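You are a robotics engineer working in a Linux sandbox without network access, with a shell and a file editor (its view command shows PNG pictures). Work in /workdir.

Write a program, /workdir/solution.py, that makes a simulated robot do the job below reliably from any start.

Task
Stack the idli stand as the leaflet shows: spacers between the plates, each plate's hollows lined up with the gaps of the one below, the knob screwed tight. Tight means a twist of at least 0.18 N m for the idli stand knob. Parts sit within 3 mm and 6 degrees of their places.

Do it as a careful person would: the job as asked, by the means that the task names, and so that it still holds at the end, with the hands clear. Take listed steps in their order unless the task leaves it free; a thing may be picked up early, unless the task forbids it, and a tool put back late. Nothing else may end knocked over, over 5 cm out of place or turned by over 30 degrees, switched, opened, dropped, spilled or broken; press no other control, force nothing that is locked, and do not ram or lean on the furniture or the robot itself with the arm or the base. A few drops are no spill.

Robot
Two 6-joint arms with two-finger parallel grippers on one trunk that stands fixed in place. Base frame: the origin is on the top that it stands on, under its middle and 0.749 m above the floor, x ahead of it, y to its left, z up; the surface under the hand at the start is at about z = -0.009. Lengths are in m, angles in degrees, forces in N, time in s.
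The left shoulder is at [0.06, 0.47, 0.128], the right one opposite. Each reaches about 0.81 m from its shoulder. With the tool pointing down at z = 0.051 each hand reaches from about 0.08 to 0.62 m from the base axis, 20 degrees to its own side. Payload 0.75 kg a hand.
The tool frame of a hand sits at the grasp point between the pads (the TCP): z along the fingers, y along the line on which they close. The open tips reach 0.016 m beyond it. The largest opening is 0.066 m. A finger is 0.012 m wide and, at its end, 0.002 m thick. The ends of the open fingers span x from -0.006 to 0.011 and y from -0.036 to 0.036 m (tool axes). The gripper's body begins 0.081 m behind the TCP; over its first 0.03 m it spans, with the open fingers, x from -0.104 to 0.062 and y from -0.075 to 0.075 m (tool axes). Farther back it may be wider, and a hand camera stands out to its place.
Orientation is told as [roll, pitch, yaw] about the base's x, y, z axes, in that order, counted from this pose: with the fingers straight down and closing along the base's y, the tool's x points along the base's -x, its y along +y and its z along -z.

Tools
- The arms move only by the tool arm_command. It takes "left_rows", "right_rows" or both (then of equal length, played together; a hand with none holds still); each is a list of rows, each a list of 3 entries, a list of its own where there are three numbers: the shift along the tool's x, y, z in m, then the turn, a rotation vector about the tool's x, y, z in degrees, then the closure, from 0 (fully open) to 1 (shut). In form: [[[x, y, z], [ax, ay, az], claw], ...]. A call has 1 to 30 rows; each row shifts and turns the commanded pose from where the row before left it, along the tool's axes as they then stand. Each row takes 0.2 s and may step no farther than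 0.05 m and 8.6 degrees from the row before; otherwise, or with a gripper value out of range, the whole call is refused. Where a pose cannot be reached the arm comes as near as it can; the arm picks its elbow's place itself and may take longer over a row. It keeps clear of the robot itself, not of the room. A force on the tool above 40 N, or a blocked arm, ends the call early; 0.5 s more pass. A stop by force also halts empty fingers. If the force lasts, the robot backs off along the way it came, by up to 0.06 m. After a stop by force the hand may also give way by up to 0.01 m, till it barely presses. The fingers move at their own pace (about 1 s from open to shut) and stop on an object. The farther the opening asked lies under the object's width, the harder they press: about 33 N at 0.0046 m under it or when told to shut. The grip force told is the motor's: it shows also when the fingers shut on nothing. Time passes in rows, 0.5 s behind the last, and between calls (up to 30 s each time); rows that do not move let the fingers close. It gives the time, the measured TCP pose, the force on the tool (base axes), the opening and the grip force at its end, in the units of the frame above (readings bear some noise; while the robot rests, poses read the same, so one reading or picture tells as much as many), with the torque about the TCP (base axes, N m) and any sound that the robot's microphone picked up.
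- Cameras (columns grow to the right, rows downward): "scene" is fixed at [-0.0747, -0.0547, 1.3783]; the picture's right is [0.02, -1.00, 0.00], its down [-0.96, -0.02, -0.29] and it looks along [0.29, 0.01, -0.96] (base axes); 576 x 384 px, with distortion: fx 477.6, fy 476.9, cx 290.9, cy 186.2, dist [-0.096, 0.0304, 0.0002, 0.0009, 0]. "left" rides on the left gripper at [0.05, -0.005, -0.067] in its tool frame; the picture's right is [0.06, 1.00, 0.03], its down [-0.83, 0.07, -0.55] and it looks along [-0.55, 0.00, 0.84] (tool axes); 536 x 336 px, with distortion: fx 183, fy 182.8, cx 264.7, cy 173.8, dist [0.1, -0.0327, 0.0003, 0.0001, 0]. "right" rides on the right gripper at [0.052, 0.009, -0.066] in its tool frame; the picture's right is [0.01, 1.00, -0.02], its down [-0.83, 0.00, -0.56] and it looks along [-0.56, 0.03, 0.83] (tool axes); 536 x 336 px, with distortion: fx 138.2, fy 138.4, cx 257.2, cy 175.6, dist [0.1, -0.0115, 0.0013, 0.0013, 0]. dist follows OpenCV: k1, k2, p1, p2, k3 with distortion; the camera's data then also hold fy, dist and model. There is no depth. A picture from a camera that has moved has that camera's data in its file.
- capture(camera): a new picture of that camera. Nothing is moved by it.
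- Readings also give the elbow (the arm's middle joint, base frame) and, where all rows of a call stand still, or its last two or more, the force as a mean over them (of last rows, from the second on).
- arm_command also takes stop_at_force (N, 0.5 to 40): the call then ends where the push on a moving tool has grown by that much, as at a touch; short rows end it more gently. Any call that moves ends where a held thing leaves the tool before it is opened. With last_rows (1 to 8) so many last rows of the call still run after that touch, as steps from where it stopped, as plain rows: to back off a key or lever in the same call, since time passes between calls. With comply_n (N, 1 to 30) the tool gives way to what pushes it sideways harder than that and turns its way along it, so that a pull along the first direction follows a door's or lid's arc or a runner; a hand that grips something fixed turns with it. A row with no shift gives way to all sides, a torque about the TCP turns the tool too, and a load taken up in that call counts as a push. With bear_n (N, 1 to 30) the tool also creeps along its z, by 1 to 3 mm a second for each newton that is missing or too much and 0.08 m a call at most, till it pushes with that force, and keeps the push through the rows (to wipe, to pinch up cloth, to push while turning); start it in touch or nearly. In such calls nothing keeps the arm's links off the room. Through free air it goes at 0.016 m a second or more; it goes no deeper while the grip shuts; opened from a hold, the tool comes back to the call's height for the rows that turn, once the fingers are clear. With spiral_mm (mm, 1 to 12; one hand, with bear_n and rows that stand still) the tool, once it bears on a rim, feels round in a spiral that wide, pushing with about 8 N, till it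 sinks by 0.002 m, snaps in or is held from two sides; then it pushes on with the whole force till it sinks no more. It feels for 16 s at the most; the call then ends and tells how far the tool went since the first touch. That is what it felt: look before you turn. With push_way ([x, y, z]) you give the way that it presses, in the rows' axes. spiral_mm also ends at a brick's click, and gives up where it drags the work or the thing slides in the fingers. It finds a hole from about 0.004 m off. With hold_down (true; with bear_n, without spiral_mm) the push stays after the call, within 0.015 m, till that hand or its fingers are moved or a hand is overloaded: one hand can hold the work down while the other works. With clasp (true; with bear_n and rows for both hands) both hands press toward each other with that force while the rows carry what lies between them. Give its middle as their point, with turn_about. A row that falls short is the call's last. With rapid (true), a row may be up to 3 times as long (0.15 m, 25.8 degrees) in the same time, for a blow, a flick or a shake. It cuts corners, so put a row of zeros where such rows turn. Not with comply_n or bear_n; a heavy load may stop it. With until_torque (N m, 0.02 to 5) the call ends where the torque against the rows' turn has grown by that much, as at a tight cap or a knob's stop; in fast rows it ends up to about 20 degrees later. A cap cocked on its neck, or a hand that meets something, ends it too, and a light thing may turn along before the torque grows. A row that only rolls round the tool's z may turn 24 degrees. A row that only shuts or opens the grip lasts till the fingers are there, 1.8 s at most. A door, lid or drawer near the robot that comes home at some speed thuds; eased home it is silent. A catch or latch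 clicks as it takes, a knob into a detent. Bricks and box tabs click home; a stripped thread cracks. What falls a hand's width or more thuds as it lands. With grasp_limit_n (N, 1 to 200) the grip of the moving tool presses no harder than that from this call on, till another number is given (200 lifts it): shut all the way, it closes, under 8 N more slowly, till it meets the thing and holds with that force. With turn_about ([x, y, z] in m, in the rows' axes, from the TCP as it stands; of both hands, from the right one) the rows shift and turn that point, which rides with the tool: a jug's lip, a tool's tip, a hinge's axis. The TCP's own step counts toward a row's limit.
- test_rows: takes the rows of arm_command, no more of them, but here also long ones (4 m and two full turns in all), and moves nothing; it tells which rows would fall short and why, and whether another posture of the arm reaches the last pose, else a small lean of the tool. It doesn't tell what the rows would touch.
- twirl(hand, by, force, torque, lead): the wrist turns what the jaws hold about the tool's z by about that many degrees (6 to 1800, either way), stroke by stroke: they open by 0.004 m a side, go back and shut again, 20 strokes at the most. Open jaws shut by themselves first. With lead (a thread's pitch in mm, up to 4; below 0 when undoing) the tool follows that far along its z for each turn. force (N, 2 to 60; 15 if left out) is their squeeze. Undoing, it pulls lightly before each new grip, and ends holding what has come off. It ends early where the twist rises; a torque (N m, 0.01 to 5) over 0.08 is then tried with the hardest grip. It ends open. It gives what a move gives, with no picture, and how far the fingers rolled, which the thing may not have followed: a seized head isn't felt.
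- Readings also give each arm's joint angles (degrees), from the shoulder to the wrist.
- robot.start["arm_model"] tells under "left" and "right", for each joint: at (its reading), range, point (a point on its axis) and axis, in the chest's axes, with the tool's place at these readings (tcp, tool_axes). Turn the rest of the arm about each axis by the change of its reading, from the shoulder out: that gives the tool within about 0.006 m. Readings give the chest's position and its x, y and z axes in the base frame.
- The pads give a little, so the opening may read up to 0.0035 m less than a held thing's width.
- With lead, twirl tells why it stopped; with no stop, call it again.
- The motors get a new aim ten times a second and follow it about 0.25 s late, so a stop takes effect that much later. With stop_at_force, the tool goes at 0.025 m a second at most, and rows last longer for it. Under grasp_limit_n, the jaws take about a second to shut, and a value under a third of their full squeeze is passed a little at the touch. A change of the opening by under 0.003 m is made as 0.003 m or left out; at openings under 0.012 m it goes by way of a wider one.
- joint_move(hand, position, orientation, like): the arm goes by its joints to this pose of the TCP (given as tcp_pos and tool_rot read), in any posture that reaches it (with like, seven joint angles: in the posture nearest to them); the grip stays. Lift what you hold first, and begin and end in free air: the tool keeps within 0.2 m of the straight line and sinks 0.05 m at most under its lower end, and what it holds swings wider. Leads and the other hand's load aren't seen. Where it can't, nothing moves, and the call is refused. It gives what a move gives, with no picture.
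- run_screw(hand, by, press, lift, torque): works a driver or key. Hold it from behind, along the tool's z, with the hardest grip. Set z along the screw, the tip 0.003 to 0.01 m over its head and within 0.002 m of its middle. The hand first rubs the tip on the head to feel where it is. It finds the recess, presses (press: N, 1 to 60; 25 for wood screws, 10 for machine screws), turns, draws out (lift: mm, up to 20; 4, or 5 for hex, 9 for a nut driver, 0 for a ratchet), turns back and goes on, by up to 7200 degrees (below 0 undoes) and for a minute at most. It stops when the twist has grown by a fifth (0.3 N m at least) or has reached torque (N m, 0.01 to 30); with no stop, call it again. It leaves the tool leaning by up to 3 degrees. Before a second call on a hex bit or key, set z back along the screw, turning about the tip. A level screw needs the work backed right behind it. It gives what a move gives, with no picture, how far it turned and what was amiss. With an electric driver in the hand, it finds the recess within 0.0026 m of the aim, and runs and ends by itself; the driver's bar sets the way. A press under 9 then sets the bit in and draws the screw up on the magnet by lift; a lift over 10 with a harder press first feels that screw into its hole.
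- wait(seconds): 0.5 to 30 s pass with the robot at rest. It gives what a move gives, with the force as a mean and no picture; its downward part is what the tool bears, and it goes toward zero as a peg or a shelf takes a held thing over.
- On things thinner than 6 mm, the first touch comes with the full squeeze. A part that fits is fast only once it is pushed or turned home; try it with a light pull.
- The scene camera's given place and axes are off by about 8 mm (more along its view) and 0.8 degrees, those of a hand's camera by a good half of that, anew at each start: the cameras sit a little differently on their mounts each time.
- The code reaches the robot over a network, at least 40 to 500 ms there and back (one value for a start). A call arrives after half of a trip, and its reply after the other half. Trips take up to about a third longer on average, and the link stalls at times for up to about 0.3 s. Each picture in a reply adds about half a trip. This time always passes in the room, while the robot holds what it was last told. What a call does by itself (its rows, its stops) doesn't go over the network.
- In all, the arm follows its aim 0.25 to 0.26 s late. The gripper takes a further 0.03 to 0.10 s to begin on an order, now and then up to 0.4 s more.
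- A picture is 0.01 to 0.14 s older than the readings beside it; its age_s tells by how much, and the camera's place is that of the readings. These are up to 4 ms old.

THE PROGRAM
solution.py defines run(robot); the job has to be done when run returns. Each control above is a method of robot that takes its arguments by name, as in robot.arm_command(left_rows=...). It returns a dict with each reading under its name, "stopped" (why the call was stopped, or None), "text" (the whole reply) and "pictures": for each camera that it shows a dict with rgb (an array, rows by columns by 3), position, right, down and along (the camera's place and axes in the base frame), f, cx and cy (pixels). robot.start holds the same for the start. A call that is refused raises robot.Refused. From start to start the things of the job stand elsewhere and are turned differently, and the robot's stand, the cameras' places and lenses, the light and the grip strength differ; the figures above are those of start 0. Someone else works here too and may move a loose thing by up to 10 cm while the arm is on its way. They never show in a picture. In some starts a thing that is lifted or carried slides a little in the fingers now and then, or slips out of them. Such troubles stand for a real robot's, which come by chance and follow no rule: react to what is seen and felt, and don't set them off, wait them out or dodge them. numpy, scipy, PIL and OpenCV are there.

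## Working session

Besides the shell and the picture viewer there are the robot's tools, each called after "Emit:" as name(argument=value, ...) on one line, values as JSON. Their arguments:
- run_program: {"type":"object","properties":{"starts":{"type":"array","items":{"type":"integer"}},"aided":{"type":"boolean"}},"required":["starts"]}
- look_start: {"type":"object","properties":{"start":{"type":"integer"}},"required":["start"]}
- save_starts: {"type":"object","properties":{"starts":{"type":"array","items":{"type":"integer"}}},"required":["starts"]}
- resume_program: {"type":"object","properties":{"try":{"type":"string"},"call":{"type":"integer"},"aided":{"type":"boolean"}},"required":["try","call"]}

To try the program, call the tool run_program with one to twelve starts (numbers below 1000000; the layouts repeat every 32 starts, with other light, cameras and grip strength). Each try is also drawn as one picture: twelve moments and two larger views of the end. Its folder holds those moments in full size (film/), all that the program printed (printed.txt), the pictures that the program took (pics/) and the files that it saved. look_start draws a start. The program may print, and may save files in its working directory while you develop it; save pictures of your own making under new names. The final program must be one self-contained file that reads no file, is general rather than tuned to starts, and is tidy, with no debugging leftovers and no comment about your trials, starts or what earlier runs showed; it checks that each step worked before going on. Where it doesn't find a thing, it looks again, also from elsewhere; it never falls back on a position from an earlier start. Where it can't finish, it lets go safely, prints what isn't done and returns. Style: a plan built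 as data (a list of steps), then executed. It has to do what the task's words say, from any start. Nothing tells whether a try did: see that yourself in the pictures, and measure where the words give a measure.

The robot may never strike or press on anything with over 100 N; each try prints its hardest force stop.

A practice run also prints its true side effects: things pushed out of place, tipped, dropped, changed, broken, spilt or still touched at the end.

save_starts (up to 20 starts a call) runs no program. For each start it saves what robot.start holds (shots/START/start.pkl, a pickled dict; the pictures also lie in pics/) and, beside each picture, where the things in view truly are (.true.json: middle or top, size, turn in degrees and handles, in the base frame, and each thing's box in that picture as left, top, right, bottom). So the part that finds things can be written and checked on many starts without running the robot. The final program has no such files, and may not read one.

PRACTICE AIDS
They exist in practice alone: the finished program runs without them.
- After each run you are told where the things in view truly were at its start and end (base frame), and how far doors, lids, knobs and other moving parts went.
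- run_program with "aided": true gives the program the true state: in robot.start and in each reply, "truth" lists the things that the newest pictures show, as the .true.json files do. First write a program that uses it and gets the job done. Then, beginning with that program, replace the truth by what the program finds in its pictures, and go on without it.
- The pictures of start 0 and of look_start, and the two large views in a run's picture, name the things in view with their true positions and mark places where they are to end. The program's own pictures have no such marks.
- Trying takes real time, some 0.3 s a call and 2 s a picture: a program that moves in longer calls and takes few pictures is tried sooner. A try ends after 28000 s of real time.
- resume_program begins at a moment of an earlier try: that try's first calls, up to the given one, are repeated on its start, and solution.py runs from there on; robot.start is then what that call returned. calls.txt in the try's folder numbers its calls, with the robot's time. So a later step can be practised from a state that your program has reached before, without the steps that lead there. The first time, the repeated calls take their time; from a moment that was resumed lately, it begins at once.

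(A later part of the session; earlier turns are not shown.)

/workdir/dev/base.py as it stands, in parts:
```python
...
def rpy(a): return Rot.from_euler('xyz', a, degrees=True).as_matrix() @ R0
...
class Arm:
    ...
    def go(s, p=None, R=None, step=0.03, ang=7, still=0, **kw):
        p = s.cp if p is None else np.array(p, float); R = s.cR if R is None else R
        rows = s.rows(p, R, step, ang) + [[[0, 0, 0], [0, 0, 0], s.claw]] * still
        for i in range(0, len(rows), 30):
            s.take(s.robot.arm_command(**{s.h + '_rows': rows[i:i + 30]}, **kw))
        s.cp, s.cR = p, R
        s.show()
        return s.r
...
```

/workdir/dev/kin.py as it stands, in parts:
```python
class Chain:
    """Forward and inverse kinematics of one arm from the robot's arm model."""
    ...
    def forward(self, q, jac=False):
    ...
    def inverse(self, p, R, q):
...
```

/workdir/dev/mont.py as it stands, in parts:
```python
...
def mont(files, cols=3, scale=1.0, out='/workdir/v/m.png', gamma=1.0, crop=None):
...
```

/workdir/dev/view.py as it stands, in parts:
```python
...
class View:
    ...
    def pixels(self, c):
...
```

View /workdir/v/m.png

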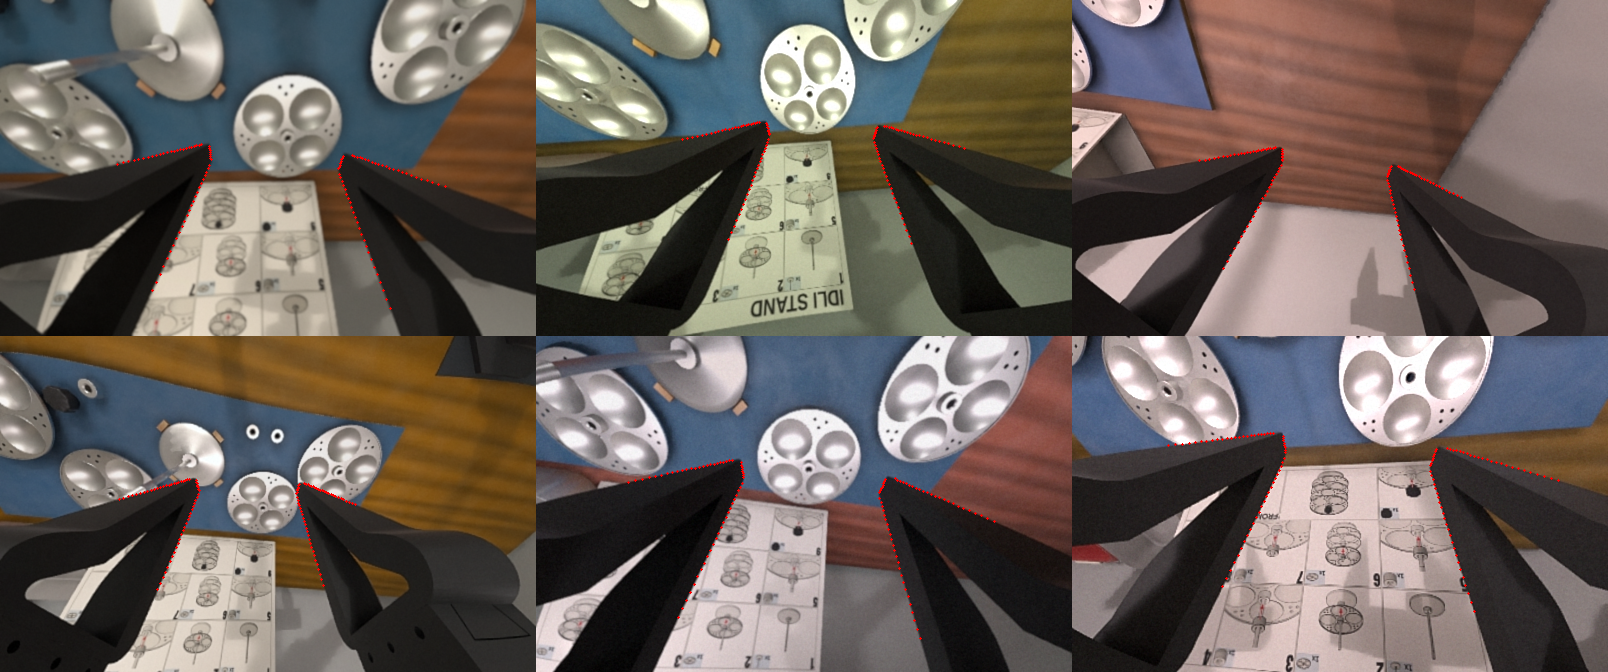

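```bash
cd /workdir && cat > dev/ana1.py <<'EOF'
exec(open('/workdir/dev/base.py').read()); exec(open('/workdir/dev/view.py').read()); exec(open('/workdir/dev/kin.py').read())
import sys; sys.path.insert(0,'/workdir/dev')
from mont import mont
def rot(v): return cv2.Rodrigues(np.asarray(v,float))[0]
def samp(g,S): return ndimage.map_coordinates(g,[S[...,1],S[...,0]],order=1,mode='nearest')
H=np.array([[.728,0,0],[.84,.096,0],[.84,-.096,0]]); H=np.vstack([H@rot([0,0,k*np.pi/2]).T for k in range(4)])
a=np.radians(np.arange(0,360,5)); circ=np.c_[np.cos(a),np.sin(a),0*a]
def analyse(path):
    d=pickle.load(open(path,'rb'))
    T=d['start']['truth']; pl=[t for t in T if t['name']=='idli plate']; foot=[t for t in T if t['name']=='idli stand foot'][0]
    sc=[t for t in T if t['name']=='blue work board'][0]['size'][0]/0.771*0.081
    z0=foot['foot_top_z'][0]
    W=np.array([[*t['centre'][:2],np.radians(t['yaw'])] for t in pl+[foot]]); W0=W.copy()
    g=np.array([0.0,1.0,0.716,0.004])
    def model(W,g):
        hs=np.vstack([H@rot([0,0,w[2]]).T*sc+[w[0],w[1],z0+0.013] for w in W[:4]])
        rim=np.vstack([circ*sc*g[1]+[w[0],w[1],z0+0.013+g[0]] for w in W[:4]]+[circ*sc*g[2]+[W[4,0],W[4,1],z0+g[3]]])
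        return hs,rim
    out=np.tile(circ,(5,1))*0.001
    vs=[]
    for e in d['log']:
        if 'pic' in e:
            v=View(e['pic']); v.e=e; v.x=np.zeros(6); vs.append(v)
    mx=np.percentile([v.rgb.max(2) for v in vs],80,axis=0); mask=cv2.dilate((mx<75).astype(np.uint8),np.ones((9,9)))
    mask[:3]=mask[-3:]=1; mask[:,:3]=mask[:,-3:]=1; mask=mask.astype(float)
    def cam(v,x,P): return (P-v.p-x[:3])@(rot(x[3:])@v.R)
    def proj(v,x,P): return v.pixels(cam(v,x,P))
    def vis(v,P):
        c=cam(v,v.x,P); return (c[:,2]>0.42*np.linalg.norm(c,axis=1))&(samp(mask,v.pixels(c))<.1)&((v.p[2]-P[:,2])>0.3*np.linalg.norm(c,axis=1))
    def resid(v,x,hs,rim): return np.r_[((proj(v,x,rim[v.ri])-v.re)*v.rn).sum(1)*0.5,(proj(v,x,hs[v.hi])-v.he).ravel()*2]
    hs,rim=model(W,g)
    for v in vs:
        G=v.rgb[...,0].astype(np.float32); Y=v.rgb.astype(np.float32)[...,:2].mean(2)
        L=np.log(Y+20); dog=np.max([cv2.GaussianBlur(L,(0,0),2*s)-cv2.GaussianBlur(L,(0,0),s) for s in (0.8,1.3,2,3)],0)
        cl=cv2.morphologyEx(Y,cv2.MORPH_CLOSE,cv2.getStructuringElement(cv2.MORPH_ELLIPSE,(15,15))); dk=1-cv2.GaussianBlur(Y,(0,0),.5)/(cl+1)
        lab,n=ndimage.label(dk>0.28); B=np.array(ndimage.center_of_mass(dk-0.25,lab,range(1,n+1)))[:,::-1]; ar=np.bincount(lab.ravel())[1:]; B=B[(ar>=2)&(ar<250)]
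        v.B=B; v.G=G
    def match(v,w,hs,rim):
        i=np.flatnonzero(vis(v,rim)); uv=proj(v,v.x,rim[i]); t=proj(v,v.x,rim[i]+np.cross([0,0,1],out[i]))-uv; n=np.c_[-t[:,1],t[:,0]]; n/=np.linalg.norm(n,axis=1)[:,None]
        s=np.arange(-w,w+.01,0.2); S=uv[:,None]+n[:,None]*s[:,None]; gr=-ndimage.gaussian_filter1d(samp(v.G,S),3,axis=1,order=1,mode='nearest')*(samp(mask,S)<.1)
        k=gr.argmax(1); ok=(gr.max(1)>2)&(k>0)&(k<len(s)-1); v.ri=i[ok]; v.re=S[np.arange(len(i)),k][ok]; v.rn=n[ok]
        i=np.flatnonzero(vis(v,hs)&(np.linalg.norm(hs-v.p,axis=1)<0.33)); D=np.linalg.norm(proj(v,v.x,hs[i])[:,None]-v.B,axis=2)
        ok=D.min(1)<np.minimum(w,0.006*v.K[0,0]/cam(v,v.x,hs[i])[:,2]) if len(i) else np.zeros(0,bool)
        if w>15: ok[:]=False
        v.hi=i[ok]; v.he=v.B[D.argmin(1)[ok]] if len(i) else np.zeros((0,2))
    for v in vs:
        for w in (25,16,12,8,5,3,2):
            match(v,w,hs,rim)
            v.x=least_squares(lambda x:np.r_[resid(v,x,hs,rim),x[:3]/0.03*w/5,x[3:]/0.15*w/5],v.x,loss='cauchy',f_scale=w/6,x_scale=[.01]*3+[.05]*3).x
    from scipy.optimize._numdiff import approx_derivative
    from scipy.sparse import lil_matrix
    for it in range(3):
        hs,rim=model(W,g)
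        for v in vs: match(v,2.5,hs,rim)
        def res(z):
            hs,rim=model(z[:15].reshape(5,3),z[15:19]); o=[]
            for j,v in enumerate(vs):
                x=z[19+6*j:25+6*j]; r=resid(v,x,hs,rim); o.append(np.r_[np.sign(r)*.5*np.sqrt(np.log1p((r/.5)**2)),x[:3]/.1,x[3:]/.5])
            res.n=[len(k) for k in o]
            return np.concatenate(o+[((z[:15].reshape(5,3)-W0)/[.001,.001,.015]).ravel()])
        z=np.r_[W.ravel(),g,np.concatenate([v.x for v in vs])]; r=res(z); sp=lil_matrix((len(r),len(z))); sp[:,:19]=1; c=np.r_[0,np.cumsum(res.n)]
        for j in range(len(vs)): sp[c[j]:c[j+1],19+6*j:25+6*j]=1
        for _ in range(6):
            J=approx_derivative(res,z,method='2-point',abs_step=1e-6,sparsity=sp); z=z-0.7*np.linalg.solve((J.T@J).toarray(),J.T@res(z))
        W=z[:15].reshape(5,3); g=z[15:19]
        for j,v in enumerate(vs): v.x=z[19+6*j:25+6*j]
    print(g,((W-W0)*[1000,1000,57.3]).round(1).tolist(),np.sqrt(np.mean(res(z)**2)))
    A=(J.T@J).toarray(); recs=[]
    C=Chain(d['start']['arm_model']['right'],np.array(d['start']['chest position']))
    for j,v in enumerate(vs):
        r=v.e['r']; p=np.array(r['right_tcp_pos']); R=rpy(r['right_tool_rot']); q=C.inverse(p,R,np.radians(r['right_joint angles'])[C.USED])
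        I=A[19+6*j:25+6*j,19+6*j:25+6*j]/0.3**2; sd=np.sqrt(np.diag(np.linalg.inv(I)))
        recs.append(dict(q=q,p=p,R=R,cp=v.p,cR=v.R,x=v.x,I=I))
        if VERB: print(j,np.degrees(q).round().astype(int),len(v.ri),len(v.hi),(v.x[:3]*1000).round(1),np.degrees(v.x[3:]).round(2),'sd',(sd[:3].max()*1000).round(1),np.degrees(sd[3:].max()).round(2))
    return recs,d['start']['arm_model']['right']
if __name__=='__main__':
    o={}
    for s in (1,9,14):
        VERB=s==14
        o[s]=analyse(f'/workdir/runs/006_start{s}/log.pkl')
    pickle.dump(o,open('/workdir/dev/poses.pkl','wb'))
EOF
time python3 dev/ana1.py
```

```text
[0.0012 0.9926 0.7039 0.0089] [[0.5, -1.6, 0.0], [-0.8, 1.3, -0.3], [-0.6, -1.1, -0.2], [1.2, 2.0, 0.0], [-0.1, -0.5, 0.0]] 0.2101649006331988
[0.0012 0.9909 0.7041 0.0088] [[0.4, -1.7, 0.0], [-0.9, 0.7, 0.0], [-0.4, -0.8, 0.4], [0.8, 2.5, 0.6], [0.3, -0.6, 0.0]] 0.2080244725318811
[0.0017 0.9901 0.7014 0.0091] [[0.8, -2.7, 0.0], [-0.6, 1.7, -0.2], [-0.9, -1.8, 0.3], [0.6, 2.8, 0.5], [0.3, 0.3, 0.0]] 0.20189882824419197
0 [37 -5 94  0 92 31] 281 12 [-2.1  3.6 -1.9] [ 1.14  0.23 -2.43] sd 0.5 0.09
1 [ 29   2  93  10 108  25] 168 15 [-1.1  4.  -2.5] [ 0.34  0.08 -2.05] sd 0.4 0.08
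2 [ 39  -7 100  -6  95 -35] 285 12 [-3.5  1.3 -4.3] [ 1.92 -0.9  -2.19] sd 0.5 0.1
3 [ 14  -2 110   0  96  -1] 124 18 [-2.3  4.5 -3.4] [ 0.21 -0.85 -2.32] sd 0.3 0.06
4 [ 14   7 115   0  87   0] 66 14 [-2.5  5.  -2.8] [-0.16 -0.96 -2.51] sd 0.2 0.09
5 [ 14 -12 133   0  59   0] 80 15 [-1.3  5.6 -1.9] [ 0.72 -0.81 -3.14] sd 0.1 0.05
6 [ -10  -19  146   42   50 -100] 101 10 [-0.6  1.9 -1.7] [ 1.19 -1.02 -3.95] sd 0.3 0.09
7 [ -10   -5  133   32   69 -128] 107 14 [-0.3  2.1 -1.7] [ 0.92 -0.92 -3.91] sd 0.1 0.05
8 [-11 -25 138  36  63 -90] 169 10 [-0.9  1.8 -2.2] [ 1.69 -1.21 -3.53] sd 0.4 0.1
9 [ 19  -1 115  33  50 -70] 137 7 [-1.9  1.4 -2.4] [ 2.   -0.34 -3.57] sd 0.3 0.08
10 [ 19   5 119  39  41 -78] 106 9 [-0.9  1.8 -1. ] [ 1.37 -0.18 -3.87] sd 0.2 0.06
11 [ 31   1 126   1  22   0] 80 7 [-6.   3.4 -3. ] [ 2.17 -2.39 -3.79] sd 0.4 0.15
12 [ 40   3 123 -36  35  66] 49 9 [-1.9  4.2 -1.4] [ 1.99  0.64 -3.22] sd 0.2 0.09
13 [ 31  14 100   0  66   0] 86 12 [-3.3  3.3 -2.4] [ 0.98 -0.55 -3.04] sd 0.2 0.07
14 [31 31 77  0 97  0] 124 16 [-4.7  2.3 -3. ] [ 0.4  -0.85 -2.32] sd 0.1 0.04
15 [31 11 83  0 88  0] 187 12 [-4.3  1.3 -3.8] [ 1.47 -0.61 -2.53] sd 0.5 0.12
16 [ 31  10  76   0  95 -80] 294 15 [-3.  -1.4 -5. ] [ 2.66 -0.77 -2.34] sd 0.6 0.11
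17 [53 13 71  0 97 -1] 221 6 [-1.3  1.5 -1.6] [ 1.36  0.44 -2.33] sd 0.8 0.15
18 [ 53  13  73   0  94 -60] 203 1 [-0.3 -1.3 -3.7] [ 2.59  0.37 -2.26] sd 0.8 0.16
19 [  53   13   74    0   93 -119] 211 6 [ 0.9  0.2 -3.1] [ 2.87  1.07 -2.37] sd 0.7 0.14
20 [ 53  13  74   0  93 -60] 200 3 [-0.3 -1.6 -4. ] [ 2.64  0.39 -2.26] sd 0.8 0.15
21 [53 13 74  0 93  0] 216 8 [-2.5  1.3 -2. ] [ 1.42  0.28 -2.39] sd 0.6 0.13
22 [53 13 74  0 93 60] 251 9 [-1.4  3.9 -0.8] [ 0.75  1.1  -2.38] sd 0.6 0.12
23 [ 53  13  74   0  93 120] 223 7 [-0.3  3.6 -0.3] [ 1.39  1.81 -2.27] sd 0.7 0.14
24 [ 64  -1  97 -27  66  59] 185 9 [-4.1  2.5 -2.5] [ 2.03  0.96 -2.5 ] sd 0.5 0.12
25 [ 54  -7 104   0  52   0] 169 5 [-3.5  0.8 -1.5] [ 2.47  0.81 -2.8 ] sd 0.6 0.14
26 [ 45  -5 102  22  59 -46] 154 1 [-1.1 -0.6 -4. ] [ 2.76  0.79 -3.01] sd 0.9 0.14
27 [ 53  -7 104   0  52   0] 175 6 [-3.8  0.6 -1.8] [ 2.48  0.71 -2.79] sd 0.6 0.13
28 [ 53  -7 102  -1  54   0] 173 4 [-3.2  0.4 -2.1] [ 2.56  0.87 -2.72] sd 0.7 0.14
29 [ 54  -7 102   0  53   0] 176 4 [-4.3  0.9 -1.8] [ 2.46  0.73 -2.79] sd 0.7 0.13
30 [ 54  -8 102   0  54   0] 172 3 [-3.9  1.1 -1.9] [ 2.42  0.77 -2.78] sd 0.7 0.14
31 [ 54  -8 103   0  53   0] 177 6 [-3.6  0.5 -1.8] [ 2.47  0.84 -2.73] sd 0.6 0.13
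32 [ 54  -8 103  -1  53   1] 181 4 [-4.2  0.7 -2.1] [ 2.52  0.66 -2.78] sd 0.7 0.13
33 [ 54  -8 103  -1  53   1] 174 5 [-3.8  0.5 -1.9] [ 2.53  0.74 -2.74] sd 0.6 0.13
real	0m12.918s
user	0m12.954s
sys	0m0.148s
```

```bash
cd /workdir && cat > dev/ana2.py <<'EOF'
exec(open('/workdir/dev/base.py').read()); exec(open('/workdir/dev/view.py').read()); exec(open('/workdir/dev/kin.py').read())
def rot(v): return cv2.Rodrigues(np.asarray(v,float))[0]
o=pickle.load(open('/workdir/dev/poses.pkl','rb'))
def frames(C,q):
    R,t=np.eye(3),np.zeros(3); ax=[];pt=[]
    for a,p,d in zip(C.axis,C.point,q-C.at):
        ax.append(R@a); pt.append(R@p+t); Q=rot(a*d); t=t+R@(p-Q@p); R=R@Q
    return np.array(ax),np.array(pt),R@C.tcp+t,R@C.axes
def grav(C,q):
    ax,pt,p,R=frames(C,q)
    ms=[(1,0.8,pt[1]*.3+pt[2]*.7),(2,0.32,pt[2]*.5+pt[3]*.5),(3,0.41,pt[3]*.5+pt[4]*.5),(4,0.12,p-R[:,2]*0.155),(5,0.6,p+R@[-0.024,0,-0.09])]
    return np.array([sum(ax[j]@np.cross(c-pt[j],[0,0,-9.81*m]) for k,m,c in ms if k>=j) for j in range(6)])
groups=dict(cam=6,off=6,bt=3,br=2,comp=4,play=4,dirn=6,ln=2)
sig=dict(cam=[.004]*3+[.006]*3,off=[.04]*6,bt=[.002]*3,br=[.02]*2,comp=[.01,.01,.03,.03],play=[.01]*4,dirn=[.005]*6,ln=[.003]*2)
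for use in (['cam','off'],['cam','off','bt'],['cam','off','bt','comp'],['cam','off','bt','br','comp'],['cam','off','bt','comp','play'],['cam','off','bt','comp','dirn'],['cam','off','bt','br','comp','play','dirn','ln']):
  print(use)
  for s,(recs,am) in o.items():
    C=Chain(am,np.array([0,0,.1279])); prev=None
    for r in recs:
        r['tau']=grav(C,r['q']); 
        r['dir']=np.zeros(6) if prev is None else np.where(np.abs(r['q']-prev['q'])>0.02,np.sign(r['q']-prev['q']),prev['dir']); prev=r
    def unpack(z):
        P={k:np.zeros(n) for k,n in groups.items()}; i=0
        for k in use: P[k]=z[i:i+groups[k]]*sig[k]; i+=groups[k]
        return P
    def err(P,r):
        dq=P['off']+P['dirn']*r['dir']; dq[1:5]+=P['comp']*r['tau'][1:5]+P['play']*np.tanh(r['tau'][1:5]/0.05)
        p0,R0_=C.forward(r['q']); ax,pt,p,R=frames(C,r['q']+dq)
        p=p+P['ln'][0]*(pt[2]-pt[1])/.3+P['ln'][1]*(pt[4]-pt[2])/.3
        B=rot([*P['br'],0]); p=B@(p-C.shoulder)+C.shoulder+P['bt']; R=B@R
        cp=p+R@(R0_.T@(r['cp']-p0)+P['cam'][:3]); cR=R@rot(P['cam'][3:])@R0_.T@r['cR']
        return np.r_[cp-r['cp'],cv2.Rodrigues(cR@r['cR'].T)[0].ravel()]-r['x']
    for r in recs: r['W']=np.linalg.cholesky(np.linalg.inv(np.linalg.inv(r['I'])+np.diag([.0002]*3+[.001]*3)**2)).T
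    f=lambda z: np.r_[np.concatenate([r['W']@err(unpack(z),r) for r in recs]),z]
    z=least_squares(f,np.zeros(sum(groups[k] for k in use)),loss='soft_l1',f_scale=2).x
    P=unpack(z); E=np.array([err(P,r) for r in recs])
    print('  ',s,'chi',np.sqrt(np.mean(f(z)**2)).round(2),'rms mm',(np.sqrt((E[:,:3]**2).mean(0))*1000).round(2),'deg',np.degrees(np.sqrt((E[:,3:]**2).mean(0))).round(2))
    if len(use) in(4,8): print('      ',{k:(np.degrees(P[k]) if k not in('cam','bt','ln') else P[k]*1000).round(2).tolist() for k in use})
EOF
time python3 dev/ana2.py
```

```text
['cam', 'off']
   1 chi 3.17 rms mm [1.76 1.48 2.03] deg [0.34 0.65 0.18]
   9 chi 4.28 rms mm [3.36 2.53 1.34] deg [0.39 0.62 0.21]
   14 chi 2.69 rms mm [1.37 1.29 1.03] deg [0.26 0.45 0.14]
['cam', 'off', 'bt']
   1 chi 3.01 rms mm [1.65 1.39 2.03] deg [0.35 0.61 0.17]
   9 chi 3.0 rms mm [2.18 1.06 1.21] deg [0.29 0.56 0.18]
   14 chi 2.52 rms mm [1.48 1.2  0.93] deg [0.27 0.44 0.08]
['cam', 'off', 'bt', 'comp']
   1 chi 2.63 rms mm [1.66 1.14 1.78] deg [0.31 0.62 0.17]
       {'cam': [-2.48, 4.32, 0.62, -6.56, -6.94, -1.23], 'off': [-0.06, -1.23, -0.22, 0.81, -1.72, -1.84], 'bt': [-0.81, 0.69, -4.71], 'comp': [0.09, 0.33, -0.43, -0.72]}
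   9 chi 2.78 rms mm [1.82 0.97 1.19] deg [0.26 0.52 0.18]
       {'cam': [-1.57, -2.28, -3.67, 0.95, -3.75, 0.39], 'off': [0.46, -1.57, 1.35, 0.04, 0.89, 0.53], 'bt': [8.27, 0.92, -6.02], 'comp': [0.08, -0.17, 0.02, -0.5]}
   14 chi 2.14 rms mm [1.32 0.85 0.85] deg [0.19 0.42 0.08]
       {'cam': [1.54, 0.04, -0.42, 17.42, -1.46, 1.53], 'off': [-0.32, -1.38, 0.62, 1.79, -0.73, 1.98], 'bt': [0.57, 1.0, -4.87], 'comp': [0.13, -0.06, -0.07, -0.33]}
['cam', 'off', 'bt', 'br', 'comp']
   1 chi 2.61 rms mm [1.65 1.06 1.73] deg [0.3  0.61 0.17]
   9 chi 2.01 rms mm [1.33 0.7  0.82] deg [0.17 0.5  0.12]
   14 chi 1.97 rms mm [1.21 0.76 0.82] deg [0.17 0.41 0.07]
['cam', 'off', 'bt', 'comp', 'play']
   1 chi 2.59 rms mm [1.64 1.14 1.74] deg [0.31 0.61 0.17]
   9 chi 2.76 rms mm [1.81 0.94 1.2 ] deg [0.26 0.52 0.18]
   14 chi 2.12 rms mm [1.32 0.85 0.85] deg [0.18 0.42 0.08]
['cam', 'off', 'bt', 'comp', 'dirn']
   1 chi 2.57 rms mm [1.64 1.14 1.76] deg [0.3  0.62 0.18]
   9 chi 2.62 rms mm [1.83 1.01 1.06] deg [0.27 0.54 0.16]
   14 chi 2.09 rms mm [1.31 0.85 0.87] deg [0.19 0.41 0.09]
['cam', 'off', 'bt', 'br', 'comp', 'play', 'dirn', 'ln']
   1 chi 2.0 rms mm [1.37 0.8  1.58] deg [0.27 0.58 0.17]
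       {'cam': [-1.81, 3.91, -0.48, -7.28, -9.22, -1.31], 'off': [-0.09, -0.46, 0.25, 0.81, -1.81, -1.89], 'bt': [0.28, 2.73, -2.05], 'br': [-0.13, 0.09], 'comp': [0.02, 0.05, -0.51, -0.37], 'play': [-0.03, 0.02, 0.03, -0.01], 'dirn': [0.01, -0.0, -0.02, -0.04, -0.02, -0.03], 'ln': [-3.3, -3.08]}
   9 chi 1.68 rms mm [1.22 0.59 0.77] deg [0.17 0.5  0.11]
       {'cam': [-1.45, -2.29, -3.56, 2.64, -5.27, 0.33], 'off': [0.2, -1.47, -0.03, -0.38, 0.98, 0.24], 'bt': [5.59, 3.18, -3.19], 'br': [-0.1, 1.18], 'comp': [0.05, 0.01, -0.45, -0.17], 'play': [-0.09, -0.0, 0.06, 0.01], 'dirn': [0.01, -0.0, -0.02, -0.02, 0.01, -0.01], 'ln': [-2.29, -2.19]}
   14 chi 1.59 rms mm [1.1  0.73 0.75] deg [0.17 0.41 0.06]
       {'cam': [1.73, -0.1, -1.19, 18.35, -1.97, 1.12], 'off': [-0.51, -0.45, -0.46, 1.56, -0.56, 1.81], 'bt': [-1.1, 2.71, -3.93], 'br': [0.07, 0.5], 'comp': [0.03, -0.01, -0.33, -0.19], 'play': [-0.03, -0.03, 0.01, -0.01], 'dirn': [0.02, 0.02, 0.0, -0.01, 0.02, -0.01], 'ln': [-2.21, -3.21]}
real	0m42.055s
user	0m42.197s
sys	0m0.044s
```

```bash
cd /workdir && sed -i 's/^H=np.array(\[\[.728,0,0\],\[.84,.096,0\],\[.84,-.096,0\]\]);/H=1.009*np.array([[.728,0,0],[.84,.096,0],[.84,-.096,0]]);/' dev/ana1.py && sed -i 's/VERB=s==14/VERB=False/' dev/ana1.py && python3 dev/ana1.py && python3 - <<'EOF'
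s=open('/workdir/dev/ana2.py').read()
a=s.index("for use in ("); b=s.index("\n",a)
s=s[:a]+"for use in (['cam','off','bt','br'],['cam','off','bt','br','comp'],['cam','off','bt','br','comp','play','dirn','ln']):"+s[b:]
s=s.replace("(np.sqrt((E[:,:3]**2).mean(0))*1000)","(1.48*np.median(abs(E[:,:3]),0)*1000)").replace("np.sqrt((E[:,3:]**2).mean(0))","1.48*np.median(abs(E[:,3:]),0)").replace("soft_l1","cauchy").replace("in(4,8)","in(5,8)")
s=s.replace("np.zeros(sum(groups[k] for k in use)),loss","least_squares(f,np.zeros(sum(groups[k] for k in use))).x,loss")
s+="    if len(use)==5: print('      ',(np.linalg.norm(E[:,:3],axis=1)*1000).round(1).tolist())\n"
open('/workdir/dev/ana2.py','w').write(s)
EOF
python3 dev/ana2.py
```

```text
[0.0014 0.9993 0.707  0.0091] [[0.2, -0.2, 0.0], [-0.4, 0.7, -0.3], [-0.1, -0.3, -0.2], [0.6, 0.4, -0.0], [-0.3, -0.5, 0.0]] 0.20049450130816374
[0.0014 0.9975 0.7075 0.0089] [[0.1, -0.3, 0.0], [-0.4, -0.0, 0.0], [0.1, 0.2, 0.3], [0.2, 0.8, 0.5], [0.1, -0.5, 0.0]] 0.2001060813193475
[0.0018 0.9978 0.706  0.0091] [[0.4, -0.9, 0.0], [-0.1, 0.8, -0.3], [-0.4, -0.7, 0.4], [0.2, 0.7, 0.5], [0.1, 0.3, 0.0]] 0.19467622068826454
['cam', 'off', 'bt', 'br']
   1 chi 2.47 rms mm [0.92 0.9  0.8 ] deg [0.26 0.35 0.14]
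   9 chi 1.88 rms mm [1.48 0.79 0.95] deg [0.22 0.31 0.06]
   14 chi 1.89 rms mm [0.71 1.07 0.84] deg [0.24 0.22 0.08]
['cam', 'off', 'bt', 'br', 'comp']
   1 chi 2.29 rms mm [0.93 1.05 0.89] deg [0.23 0.32 0.14]
       {'cam': [-1.5, 4.29, 0.31, -6.72, -8.0, -1.15], 'off': [-0.05, -0.91, 0.41, 0.87, -1.77, -1.84], 'bt': [-1.29, -0.39, -3.24], 'br': [-0.16, -0.02], 'comp': [0.05, 0.09, -0.54, -0.52]}
       [0.7, 0.8, 0.9, 1.1, 0.4, 1.0, 6.0, 4.2, 2.1, 0.8, 0.7, 3.3, 4.3, 0.7, 1.4, 2.3, 1.4, 2.8, 1.2, 1.5, 0.9, 1.5, 1.1, 1.5, 2.8, 3.0, 2.3, 3.1, 2.4, 2.5, 2.1, 3.2, 4.1, 3.0]
   9 chi 1.76 rms mm [1.4  0.63 0.92] deg [0.16 0.28 0.06]
       {'cam': [-0.9, -2.19, -2.95, 2.61, -5.11, 0.37], 'off': [0.24, -1.51, -0.01, -0.38, 0.95, 0.3], 'bt': [4.0, 0.76, -2.52], 'br': [-0.11, 1.08], 'comp': [0.05, 0.02, -0.3, -0.24]}
       [0.7, 1.1, 0.6, 1.3, 0.6, 0.5, 2.6, 0.7, 0.9, 0.7, 1.8, 2.5, 3.8, 0.5, 0.5, 1.1, 0.9, 0.5, 2.2, 1.7, 1.6, 0.7, 1.5, 2.1, 1.7, 2.0, 1.8, 1.2, 1.3, 1.7, 2.0, 1.3, 1.9, 2.0]
   14 chi 1.66 rms mm [0.72 1.15 0.65] deg [0.19 0.19 0.08]
       {'cam': [2.1, -0.18, -0.55, 17.56, -2.17, 0.91], 'off': [-0.45, -0.8, -0.26, 1.58, -0.65, 1.9], 'bt': [-3.01, 0.03, -3.03], 'br': [0.01, 0.36], 'comp': [0.08, 0.0, -0.31, -0.34]}
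       [1.1, 1.7, 0.4, 0.6, 0.3, 0.6, 0.1, 1.0, 1.0, 0.4, 1.4, 0.5, 4.1, 0.2, 1.3, 1.3, 1.2, 2.2, 1.6, 1.1, 1.8, 0.9, 1.6, 1.0, 1.4, 0.9, 2.8, 1.1, 1.4, 1.3, 1.0, 1.5, 1.5, 1.5]
['cam', 'off', 'bt', 'br', 'comp', 'play', 'dirn', 'ln']
   1 chi 2.04 rms mm [0.78 0.74 1.15] deg [0.22 0.26 0.1 ]
       {'cam': [-1.15, 4.0, -0.33, -7.19, -9.15, -1.13], 'off': [-0.08, -0.3, 0.38, 0.85, -1.83, -1.87], 'bt': [-0.97, 0.66, -1.66], 'br': [-0.16, -0.02], 'comp': [0.01, 0.0, -0.46, -0.37], 'play': [-0.02, 0.02, -0.02, -0.03], 'dirn': [0.01, 0.0, -0.03, -0.03, -0.03, -0.03], 'ln': [-1.58, -1.89]}
   9 chi 1.67 rms mm [1.38 0.63 0.83] deg [0.16 0.28 0.06]
       {'cam': [-0.86, -2.2, -3.21, 2.64, -5.28, 0.37], 'off': [0.2, -1.3, -0.0, -0.37, 0.99, 0.26], 'bt': [3.94, 1.15, -2.62], 'br': [-0.14, 1.1], 'comp': [0.04, -0.02, -0.49, -0.23], 'play': [-0.08, 0.0, 0.04, 0.01], 'dirn': [0.01, 0.0, -0.01, -0.02, 0.01, -0.01], 'ln': [-0.45, -0.61]}
   14 chi 1.58 rms mm [0.66 0.98 0.65] deg [0.19 0.19 0.06]
       {'cam': [2.24, -0.16, -0.84, 17.72, -2.11, 0.81], 'off': [-0.51, -0.44, -0.37, 1.56, -0.56, 1.85], 'bt': [-3.19, 0.44, -3.55], 'br': [0.02, 0.42], 'comp': [0.04, -0.04, -0.43, -0.26], 'play': [-0.03, -0.02, 0.01, -0.02], 'dirn': [0.02, 0.01, 0.0, -0.01, 0.02, -0.01], 'ln': [-0.28, -1.09]}
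```

```bash
cd /workdir && python3 - <<'EOF'
s=open('/workdir/dev/ana2.py').read()
a=s.index("for use in ("); b=s.index("\n",a)
s=s[:a]+"for use in (['cam','off','bt','br'],):"+s[b:]
s+="""    out=globals().setdefault('out',{})
    for k,(r,e) in enumerate(zip(recs,E)):
        ax,pt,p,R=frames(C,r['q']); J=np.vstack([np.cross(ax,r['cp']-pt).T,ax.T]); e=-e
        w=e[:3]+np.cross(e[3:],pt[4]-r['cp']); t=e[:3]+np.cross(e[3:],p-r['cp'])
        a=r['q'][0]; B=rot([0,0,-a])
        out.setdefault(k,[f'{k:2d} '+' '.join('%4d'%x for x in np.degrees(r['q']))]).append(' '.join('%4.1f'%x for x in np.r_[B@t*1000])+' / '+' '.join('%4.1f'%x for x in np.degrees(B@e[3:])))
for k in out: print(' | '.join(out[k]))
"""
exec(s)
EOF
```

```text
['cam', 'off', 'bt', 'br']
   1 chi 2.47 rms mm [0.92 0.9  0.8 ] deg [0.26 0.35 0.14]
   9 chi 1.88 rms mm [1.48 0.79 0.95] deg [0.22 0.31 0.06]
   14 chi 1.89 rms mm [0.71 1.07 0.84] deg [0.24 0.22 0.08]
 0   39    1   87    0   92   30 |  0.2 -0.2 -0.1 /  0.0 -0.0 -0.1 | -0.6  0.4  0.4 / -0.0 -0.1 -0.1 |  0.4 -0.2 -0.1 /  0.1  0.1 -0.1
 1   28    1   91   10  108   24 |  0.2  0.5 -0.3 /  0.0  0.0 -0.1 |  0.4  0.6 -0.6 / -0.0  0.1 -0.1 |  1.0  0.4 -0.7 /  0.1  0.3 -0.1
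 2   39   -6   99   -5   95  -35 |  0.4  0.4 -0.1 / -0.0 -0.0  0.0 |  0.3 -0.2  0.2 /  0.0  0.1  0.0 |  0.0 -0.1 -0.2 /  0.0 -0.0  0.0
 3   27   -3  112    0   95    0 |  0.5  0.6  0.0 / -0.1  0.2 -0.0 | -0.5  0.6 -0.6 / -0.1 -0.2  0.0 | -0.0  0.2 -0.3 /  0.0  0.2 -0.0
 4   27    5  117    0   86    0 | -0.1  0.2  0.1 / -0.1  0.2  0.0 |  0.2  0.5  0.0 / -0.1  0.1  0.0 | -0.2  0.1  0.1 / -0.0  0.2 -0.0
 5   27  -14  134    0   59    0 |  0.3  0.1  0.9 /  0.1 -0.1  0.1 |  0.2 -0.2  0.5 /  0.0 -0.1  0.0 |  0.2  0.2  0.3 /  0.0  0.1  0.0
 6    2  -20  147   40   51 -100 |  3.0 -0.5  1.4 /  1.2  1.3  1.1 |  1.5  0.1  0.2 /  0.4  0.4  0.4 | -0.2  0.6  0.3 /  0.1 -0.1  0.0
 7    2   -6  134   31   69 -129 |  2.1  0.9  1.7 /  0.9  1.6  0.8 | -0.1  1.0  0.1 /  0.1  0.0 -0.1 | -0.3  1.5  0.6 / -0.1 -0.1 -0.0
 8    1  -27  139   35   63  -91 |  0.7  0.9  0.9 / -0.2  0.1  0.1 | -0.1  0.8  0.6 / -0.1 -0.2 -0.1 | -0.2 -0.1  0.1 /  0.4 -0.2  0.1
 9   25    6  105   32   51  -68 | -0.8  0.3 -0.2 / -0.0 -0.4 -0.1 | -0.3  0.1 -0.4 /  0.1 -0.2  0.1 | -0.1  0.1 -0.3 /  0.1 -0.2  0.0
10   25   11  109   37   42  -74 |  0.1  0.5  0.6 / -0.2 -0.1 -0.1 | -1.2  0.3  1.7 /  0.0 -1.2 -0.0 |  0.6  0.4  0.5 / -0.2  0.1 -0.0
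11   36    8  116    0   23    0 | -1.7  1.7  1.8 / -1.2 -1.5 -0.0 | -1.4  0.7  0.9 / -0.5 -1.5  0.1 | -0.1  0.2  0.5 / -0.2 -0.2 -0.0
12   44    9  113  -34   35   62 | -2.2  1.6  0.9 / -1.4 -1.7 -0.0 | -2.0  0.9  0.5 / -1.0 -1.7  0.1 | -2.0  1.4  0.2 / -1.6 -1.7  0.4
13   36   22   88    0   69    0 |  0.0 -0.0 -0.0 / -0.1  0.5  0.0 |  0.3 -0.0 -0.2 / -0.2  0.3  0.1 | -0.3 -0.1 -0.1 / -0.2  0.1  0.0
14   36   40   60    0  104    0 | -1.0  0.1 -0.6 / -0.2  0.3 -0.1 | -0.3  0.2 -0.8 / -0.1  0.3 -0.0 | -0.9  0.3 -0.4 / -0.2  0.1 -0.0
15   36   19   69    0   91    0 | -1.7  0.1 -0.2 / -0.1 -0.4 -0.1 | -0.5 -0.3 -0.5 /  0.1 -0.1 -0.1 | -1.0 -0.2 -0.6 /  0.1 -0.2 -0.1
16   36   19   61    0   99  -79 | -0.9  0.3 -0.4 / -0.1 -0.2 -0.1 | -0.4 -0.3 -0.4 /  0.0 -0.0 -0.0 | -0.5 -0.4 -0.5 /  0.1 -0.1 -0.0
17   57   32   40    0  107    0 |  0.8 -2.2  0.8 /  0.5  0.3 -0.1 |  0.0 -0.3  0.1 /  0.1  0.1 -0.0 |  1.4 -0.7  0.3 /  0.2  0.4 -0.1
18   57   31   45    0  103  -59 | -0.1 -1.1 -0.5 /  0.1  0.0  0.1 |  0.2 -1.8 -0.3 /  0.4  0.1  0.2 |  0.6 -1.5 -0.4 /  0.2  0.1  0.0
19   57   31   46    0  103 -119 |  0.8 -1.1 -0.3 /  0.1  0.3 -0.1 |  1.3 -1.1 -0.1 /  0.2  0.2 -0.0 |  1.4  0.2 -0.4 / -0.1  0.2 -0.1
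20   57   31   46    0  103  -60 | -0.1 -0.7 -0.4 /  0.1  0.0  0.1 |  0.3 -1.5 -0.1 /  0.2  0.1  0.1 |  0.4 -1.7 -0.7 /  0.3  0.1  0.1
21   57   31   46    0  103    0 |  0.1 -1.3  0.3 /  0.3  0.2  0.0 |  0.4 -0.3  0.2 /  0.1  0.1 -0.0 |  0.5 -0.1 -0.1 /  0.0  0.2 -0.1
22   57   31   46    0  103   59 |  0.7 -0.9 -0.3 /  0.2  0.2 -0.0 |  0.5 -1.2 -0.4 /  0.3  0.1 -0.0 |  1.0  0.3 -0.6 / -0.1  0.3 -0.1
23   57   31   45    0  103  119 |  0.9  0.6 -0.1 / -0.2  0.3  0.0 |  1.4  0.8 -0.8 / -0.3  0.2  0.0 |  0.7  0.7 -0.5 / -0.1  0.1 -0.0
24   66   13   79  -25   68   55 | -0.9  1.8 -0.3 / -0.5 -0.2  0.1 | -0.7  1.2 -0.3 / -0.3 -0.2  0.1 | -0.4  1.1 -0.4 / -0.4 -0.2  0.0
25   57    6   88    0   53    0 | -1.4 -0.8 -2.0 /  0.1 -0.6  0.2 | -1.1  0.4 -1.1 / -0.2 -0.4 -0.0 | -1.2 -0.4 -0.2 /  0.0 -0.4  0.1
26   50    9   84   20   62  -42 | -1.6 -1.1 -1.2 /  0.1 -0.5  0.0 | -0.2 -1.4 -0.9 /  0.2 -0.2  0.1 | -0.2 -1.9 -1.7 /  0.4 -0.3  0.1
27   56    6   87    0   54    0 | -1.0 -0.6 -2.4 /  0.2 -0.5  0.2 | -1.0  0.5 -0.1 / -0.1 -0.2  0.0 | -1.5 -0.3 -0.3 / -0.0 -0.4  0.1
28   56    6   86    0   56    0 | -0.7 -0.6 -1.9 /  0.1 -0.5  0.1 | -0.9  0.3 -0.5 / -0.1 -0.3 -0.0 | -1.3 -0.8 -0.6 /  0.1 -0.4  0.1
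29   57    6   85    0   56    0 | -0.7 -0.9 -1.9 /  0.2 -0.5  0.2 | -0.9  0.9 -0.5 / -0.1 -0.3 -0.1 | -1.5  0.3 -0.4 / -0.1 -0.4  0.1
30   57    6   86    0   56    0 | -0.9 -0.3 -1.6 /  0.0 -0.5  0.2 | -1.3  0.3 -1.0 / -0.1 -0.4 -0.0 | -1.2  0.0 -0.6 / -0.1 -0.3  0.0
31   57    5   87    0   55    0 | -1.3 -0.7 -2.3 /  0.0 -0.6  0.2 | -0.6  0.6 -0.5 / -0.1 -0.2 -0.1 | -1.7 -0.7 -0.6 /  0.1 -0.4  0.2
32   56    5   87    0   55    0 | -1.3 -0.6 -3.1 /  0.0 -0.7  0.2 | -1.2  0.4 -0.8 / -0.1 -0.4 -0.0 | -1.7 -0.0 -0.6 / -0.1 -0.5  0.1
33   56    5   87    0   55    0 | -0.7 -1.2 -2.2 /  0.2 -0.5  0.2 | -1.4  0.6 -0.7 / -0.1 -0.4 -0.0 | -1.7 -0.4 -0.4 /  0.0 -0.4  0.1
```

```bash
cd /workdir && cat > dev/e4.py <<'EOF'
def run(robot):
    C = Chain(robot.start['arm_model']['right'], np.array(robot.start['chest position']))
    L, A = Arm(robot, 'left'), Arm(robot, 'right')
    A.show = L.show = lambda: None
    L.go([0.3, 0.45, 0.25], rpy([0, 0, 0]))
    A.go([0.3, -0.1, 0.25], rpy([0, -32, 57]))
    q0 = C.inverse(A.cp, A.cR, np.radians(A.r['right_joint angles'])[C.USED])
    log = []
    ramp = np.r_[np.arange(0, 3, 0.075), np.arange(3, 0, -0.075), np.arange(0, 3, 0.075), np.arange(3, 0, -0.3), np.arange(0, 3, 0.3)]
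    for x in ramp:
        q = q0 + np.radians(x) * np.array([1, -1, 1, 1, 1, 1])
        A.go(*C.forward(q))
        log.append(dict(cp=A.cp, cR=A.cR, r={k: v for k, v in A.r.items() if k not in ('pictures', 'truth')}))
    pickle.dump(dict(log=log, start=dict(robot.start)), open('log.pkl', 'wb'))
EOF
cat dev/base.py dev/kin.py dev/e4.py > solution.py
cat > /tmp/t.py <<'EOF'
exec(open('/workdir/dev/base.py').read()); exec(open('/workdir/dev/kin.py').read())
import glob
d=pickle.load(open(sorted(glob.glob('/workdir/runs/*/log.pkl'))[-1],'rb'))
C=Chain(d['start']['arm_model']['right'],np.array(d['start']['chest position']))
Q=[];QC=[];TAU=[]
for e in d['log']:
    r=e['r']; q=np.radians(r['right_joint angles'])[C.USED]
    Q.append(C.inverse(np.array(r['right_tcp_pos']),rpy(r['right_tool_rot']),q)); QC.append(C.inverse(e['cp'],e['cR'],q))
Q=np.degrees(Q-QC[0]);QC=np.degrees(QC-QC[0])
img=np.full((900,1500,3),255,np.uint8)
for j in range(6):
    ox,oy=20+750*(j%2),250+300*(j//2); sg=-1 if j==1 else 1
    for X,c in ((QC,(160,160,160)),(Q,(0,0,255))):
        cv2.polylines(img,[np.c_[ox+np.arange(len(X))*5,oy-sg*X[:,j]*75].astype(np.int32)],False,c,1)
cv2.imwrite('/workdir/v/m.png',img)
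EOF
```

```text
(no output)
```

Emit:
run_program(starts=[9])

```text
start 9: the program ran to its end; ended at 124 s after 142 calls; force stops 0; side effects: none; picture: runs/007_start9/film.png
truly, at the start (base frame, m): idli plate middle [0.297, 0.212, 0.016], turned 47.0 degrees; steel spacer middle [0.248, 0.069, 0.011], turned 38.0 degrees; idli plate middle [0.416, -0.247, 0.016], turned 15.0 degrees; steel spacer middle [0.238, 0.013, 0.011], turned -21.0 degrees; idli plate middle [0.42, 0.066, 0.016], turned -2.0 degrees; steel spacer middle [0.233, -0.217, 0.011], turned 81.0 degrees; idli plate middle [0.259, -0.405, 0.016], turned 139.0 degrees; idli stand knob middle [0.247, -0.264, 0.017], turned -161.0 degrees; idli stand foot middle [0.304, -0.093, 0.096], turned -92.0 degrees; blue work board middle [0.344, -0.095, 0.001], turned -92.0 degrees; idli stand leaflet middle [0.619, -0.104, 0.127], turned -92.0 degrees; steel liner middle [0.611, -0.449, 0.026], turned -92.0 degrees
truly, at the end (base frame, m): idli plate middle [0.297, 0.212, 0.016], turned 47.0 degrees; steel spacer middle [0.248, 0.069, 0.011], turned 38.0 degrees; idli plate middle [0.416, -0.247, 0.016], turned 15.0 degrees; steel spacer middle [0.238, 0.013, 0.011], turned -21.0 degrees; idli plate middle [0.42, 0.066, 0.016], turned -2.0 degrees; idli plate middle [0.259, -0.405, 0.016], turned 139.0 degrees; idli stand foot middle [0.304, -0.093, 0.096], turned -92.0 degrees; blue work board middle [0.344, -0.095, 0.001], turned -92.0 degrees; idli stand leaflet middle [0.619, -0.104, 0.127], turned -92.0 degrees
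```

```bash
python3 /tmp/t.py
```

```text
(no output)
```

View /workdir/v/m.png

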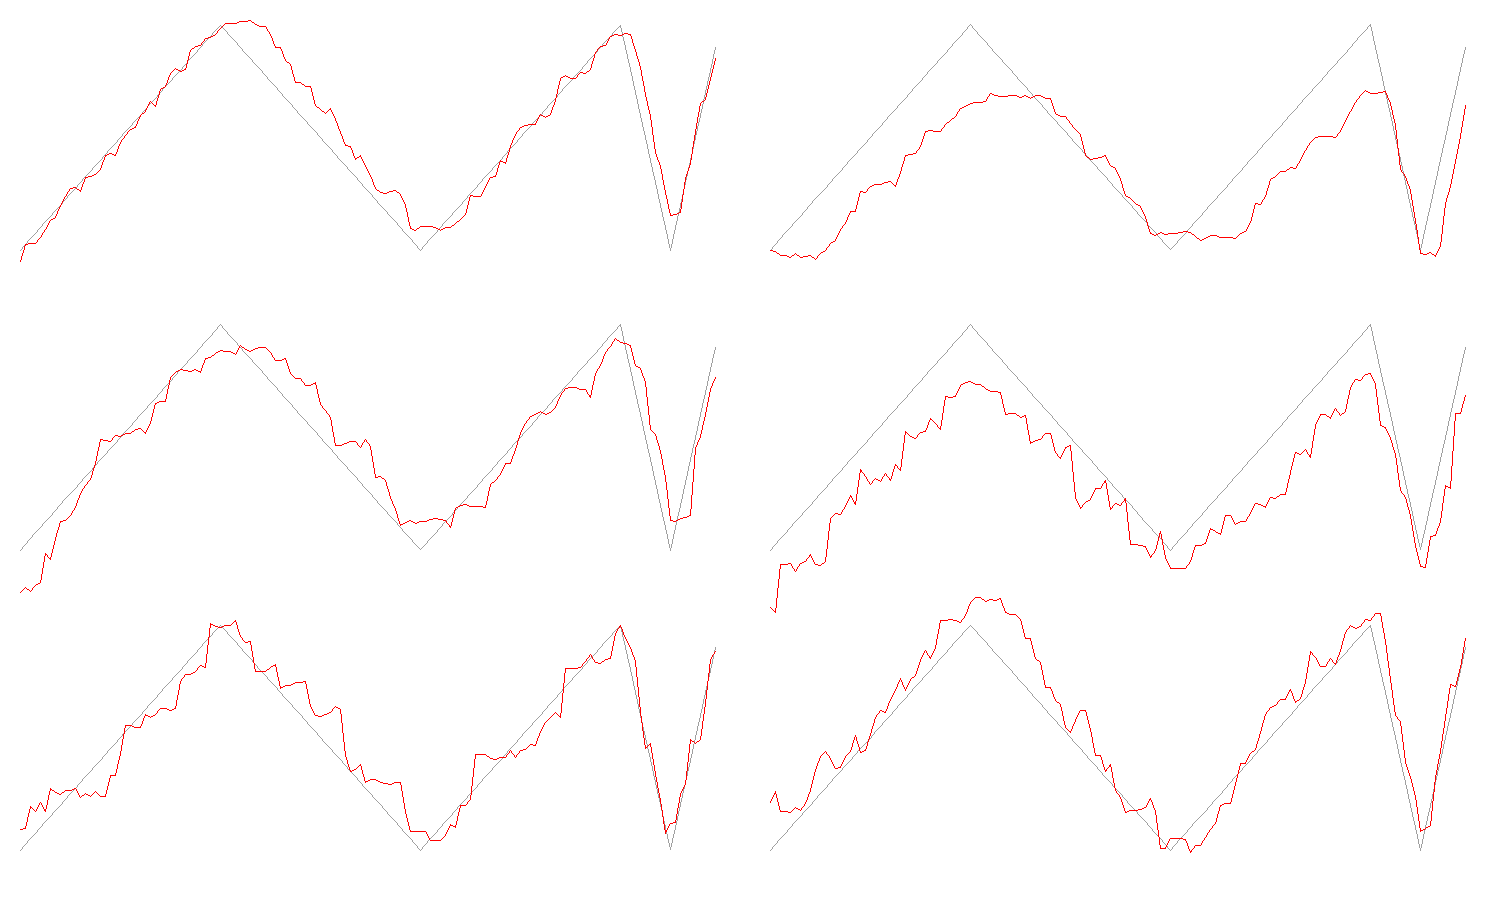

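```bash
cd /workdir
cat > /tmp/t.py <<'EOF'
s=open('/workdir/dev/ana2.py').read(); exec(s[:s.index('groups=')])
for s in (1,9,14):
    d=pickle.load(open(f'/workdir/runs/006_start{s}/log.pkl','rb'))
    C=Chain(d['start']['arm_model']['right'],np.array(d['start']['chest position']))
    Q=[];QC=[];TAU=[]
    for e in d['log']:
        r=e['r']; q=np.radians(r['right_joint angles'])[C.USED]
        Q.append(C.inverse(np.array(r['right_tcp_pos']),rpy(r['right_tool_rot']),q)); QC.append(C.inverse(e['cp'],e['cR'],q)); TAU.append(grav(C,q))
    Q=np.degrees(Q);QC=np.degrees(QC);TAU=np.array(TAU)[1:]; E=(QC-Q)[1:]; D=np.diff(Q,axis=0)
    for j in range(6):
        k=abs(D[:,j])>0.6; sg=np.sign(D[k,j]); t=TAU[k,j]
        A=np.c_[sg,sg*abs(t),t]
        x=least_squares(lambda x:A@x-E[k,j],np.zeros(3),loss='cauchy',f_scale=.2)
        print(s,j,'w0,w1,sag',x.x.round(3),'tau',t.min().round(2),t.max().round(2),'mad',np.median(abs(x.fun)).round(2))
EOF
python3 /tmp/t.py
```

```text
1 0 w0,w1,sag [0.274 0.    0.   ] tau 0.0 0.0 mad 0.09
1 1 w0,w1,sag [ 0.231  0.062 -0.063] tau 1.61 7.93 mad 0.14
1 2 w0,w1,sag [ 0.721 -0.032 -0.039] tau 2.52 3.93 mad 0.15
1 3 w0,w1,sag [0.185 0.226 1.409] tau -0.44 0.38 mad 0.26
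1 4 w0,w1,sag [-0.016  0.376 -0.08 ] tau -0.31 0.5 mad 0.19
1 5 w0,w1,sag [ 0.346 30.302 32.857] tau -0.0 0.0 mad 0.22
9 0 w0,w1,sag [0.261 0.    0.   ] tau 0.0 0.0 mad 0.16
9 1 w0,w1,sag [ 0.423  0.032 -0.057] tau 1.0 7.4 mad 0.14
9 2 w0,w1,sag [ 0.94  -0.152 -0.055] tau 2.48 3.93 mad 0.21
9 3 w0,w1,sag [ 0.161 -0.567  0.117] tau -0.46 0.38 mad 0.24
9 4 w0,w1,sag [ 0.129  0.015 -0.217] tau -0.33 0.5 mad 0.16
9 5 w0,w1,sag [ 0.315  7.449 37.58 ] tau -0.0 0.0 mad 0.2
14 0 w0,w1,sag [0.3 0.  0. ] tau 0.0 0.0 mad 0.15
14 1 w0,w1,sag [ 0.333  0.045 -0.046] tau 1.83 7.15 mad 0.09
14 2 w0,w1,sag [ 0.291  0.062 -0.071] tau 2.53 3.93 mad 0.2
14 3 w0,w1,sag [0.15  0.453 0.901] tau -0.44 0.38 mad 0.32
14 4 w0,w1,sag [ 0.113  0.09  -0.01 ] tau -0.31 0.5 mad 0.17
14 5 w0,w1,sag [   0.442 -110.548   72.673] tau -0.0 0.0 mad 0.14
```

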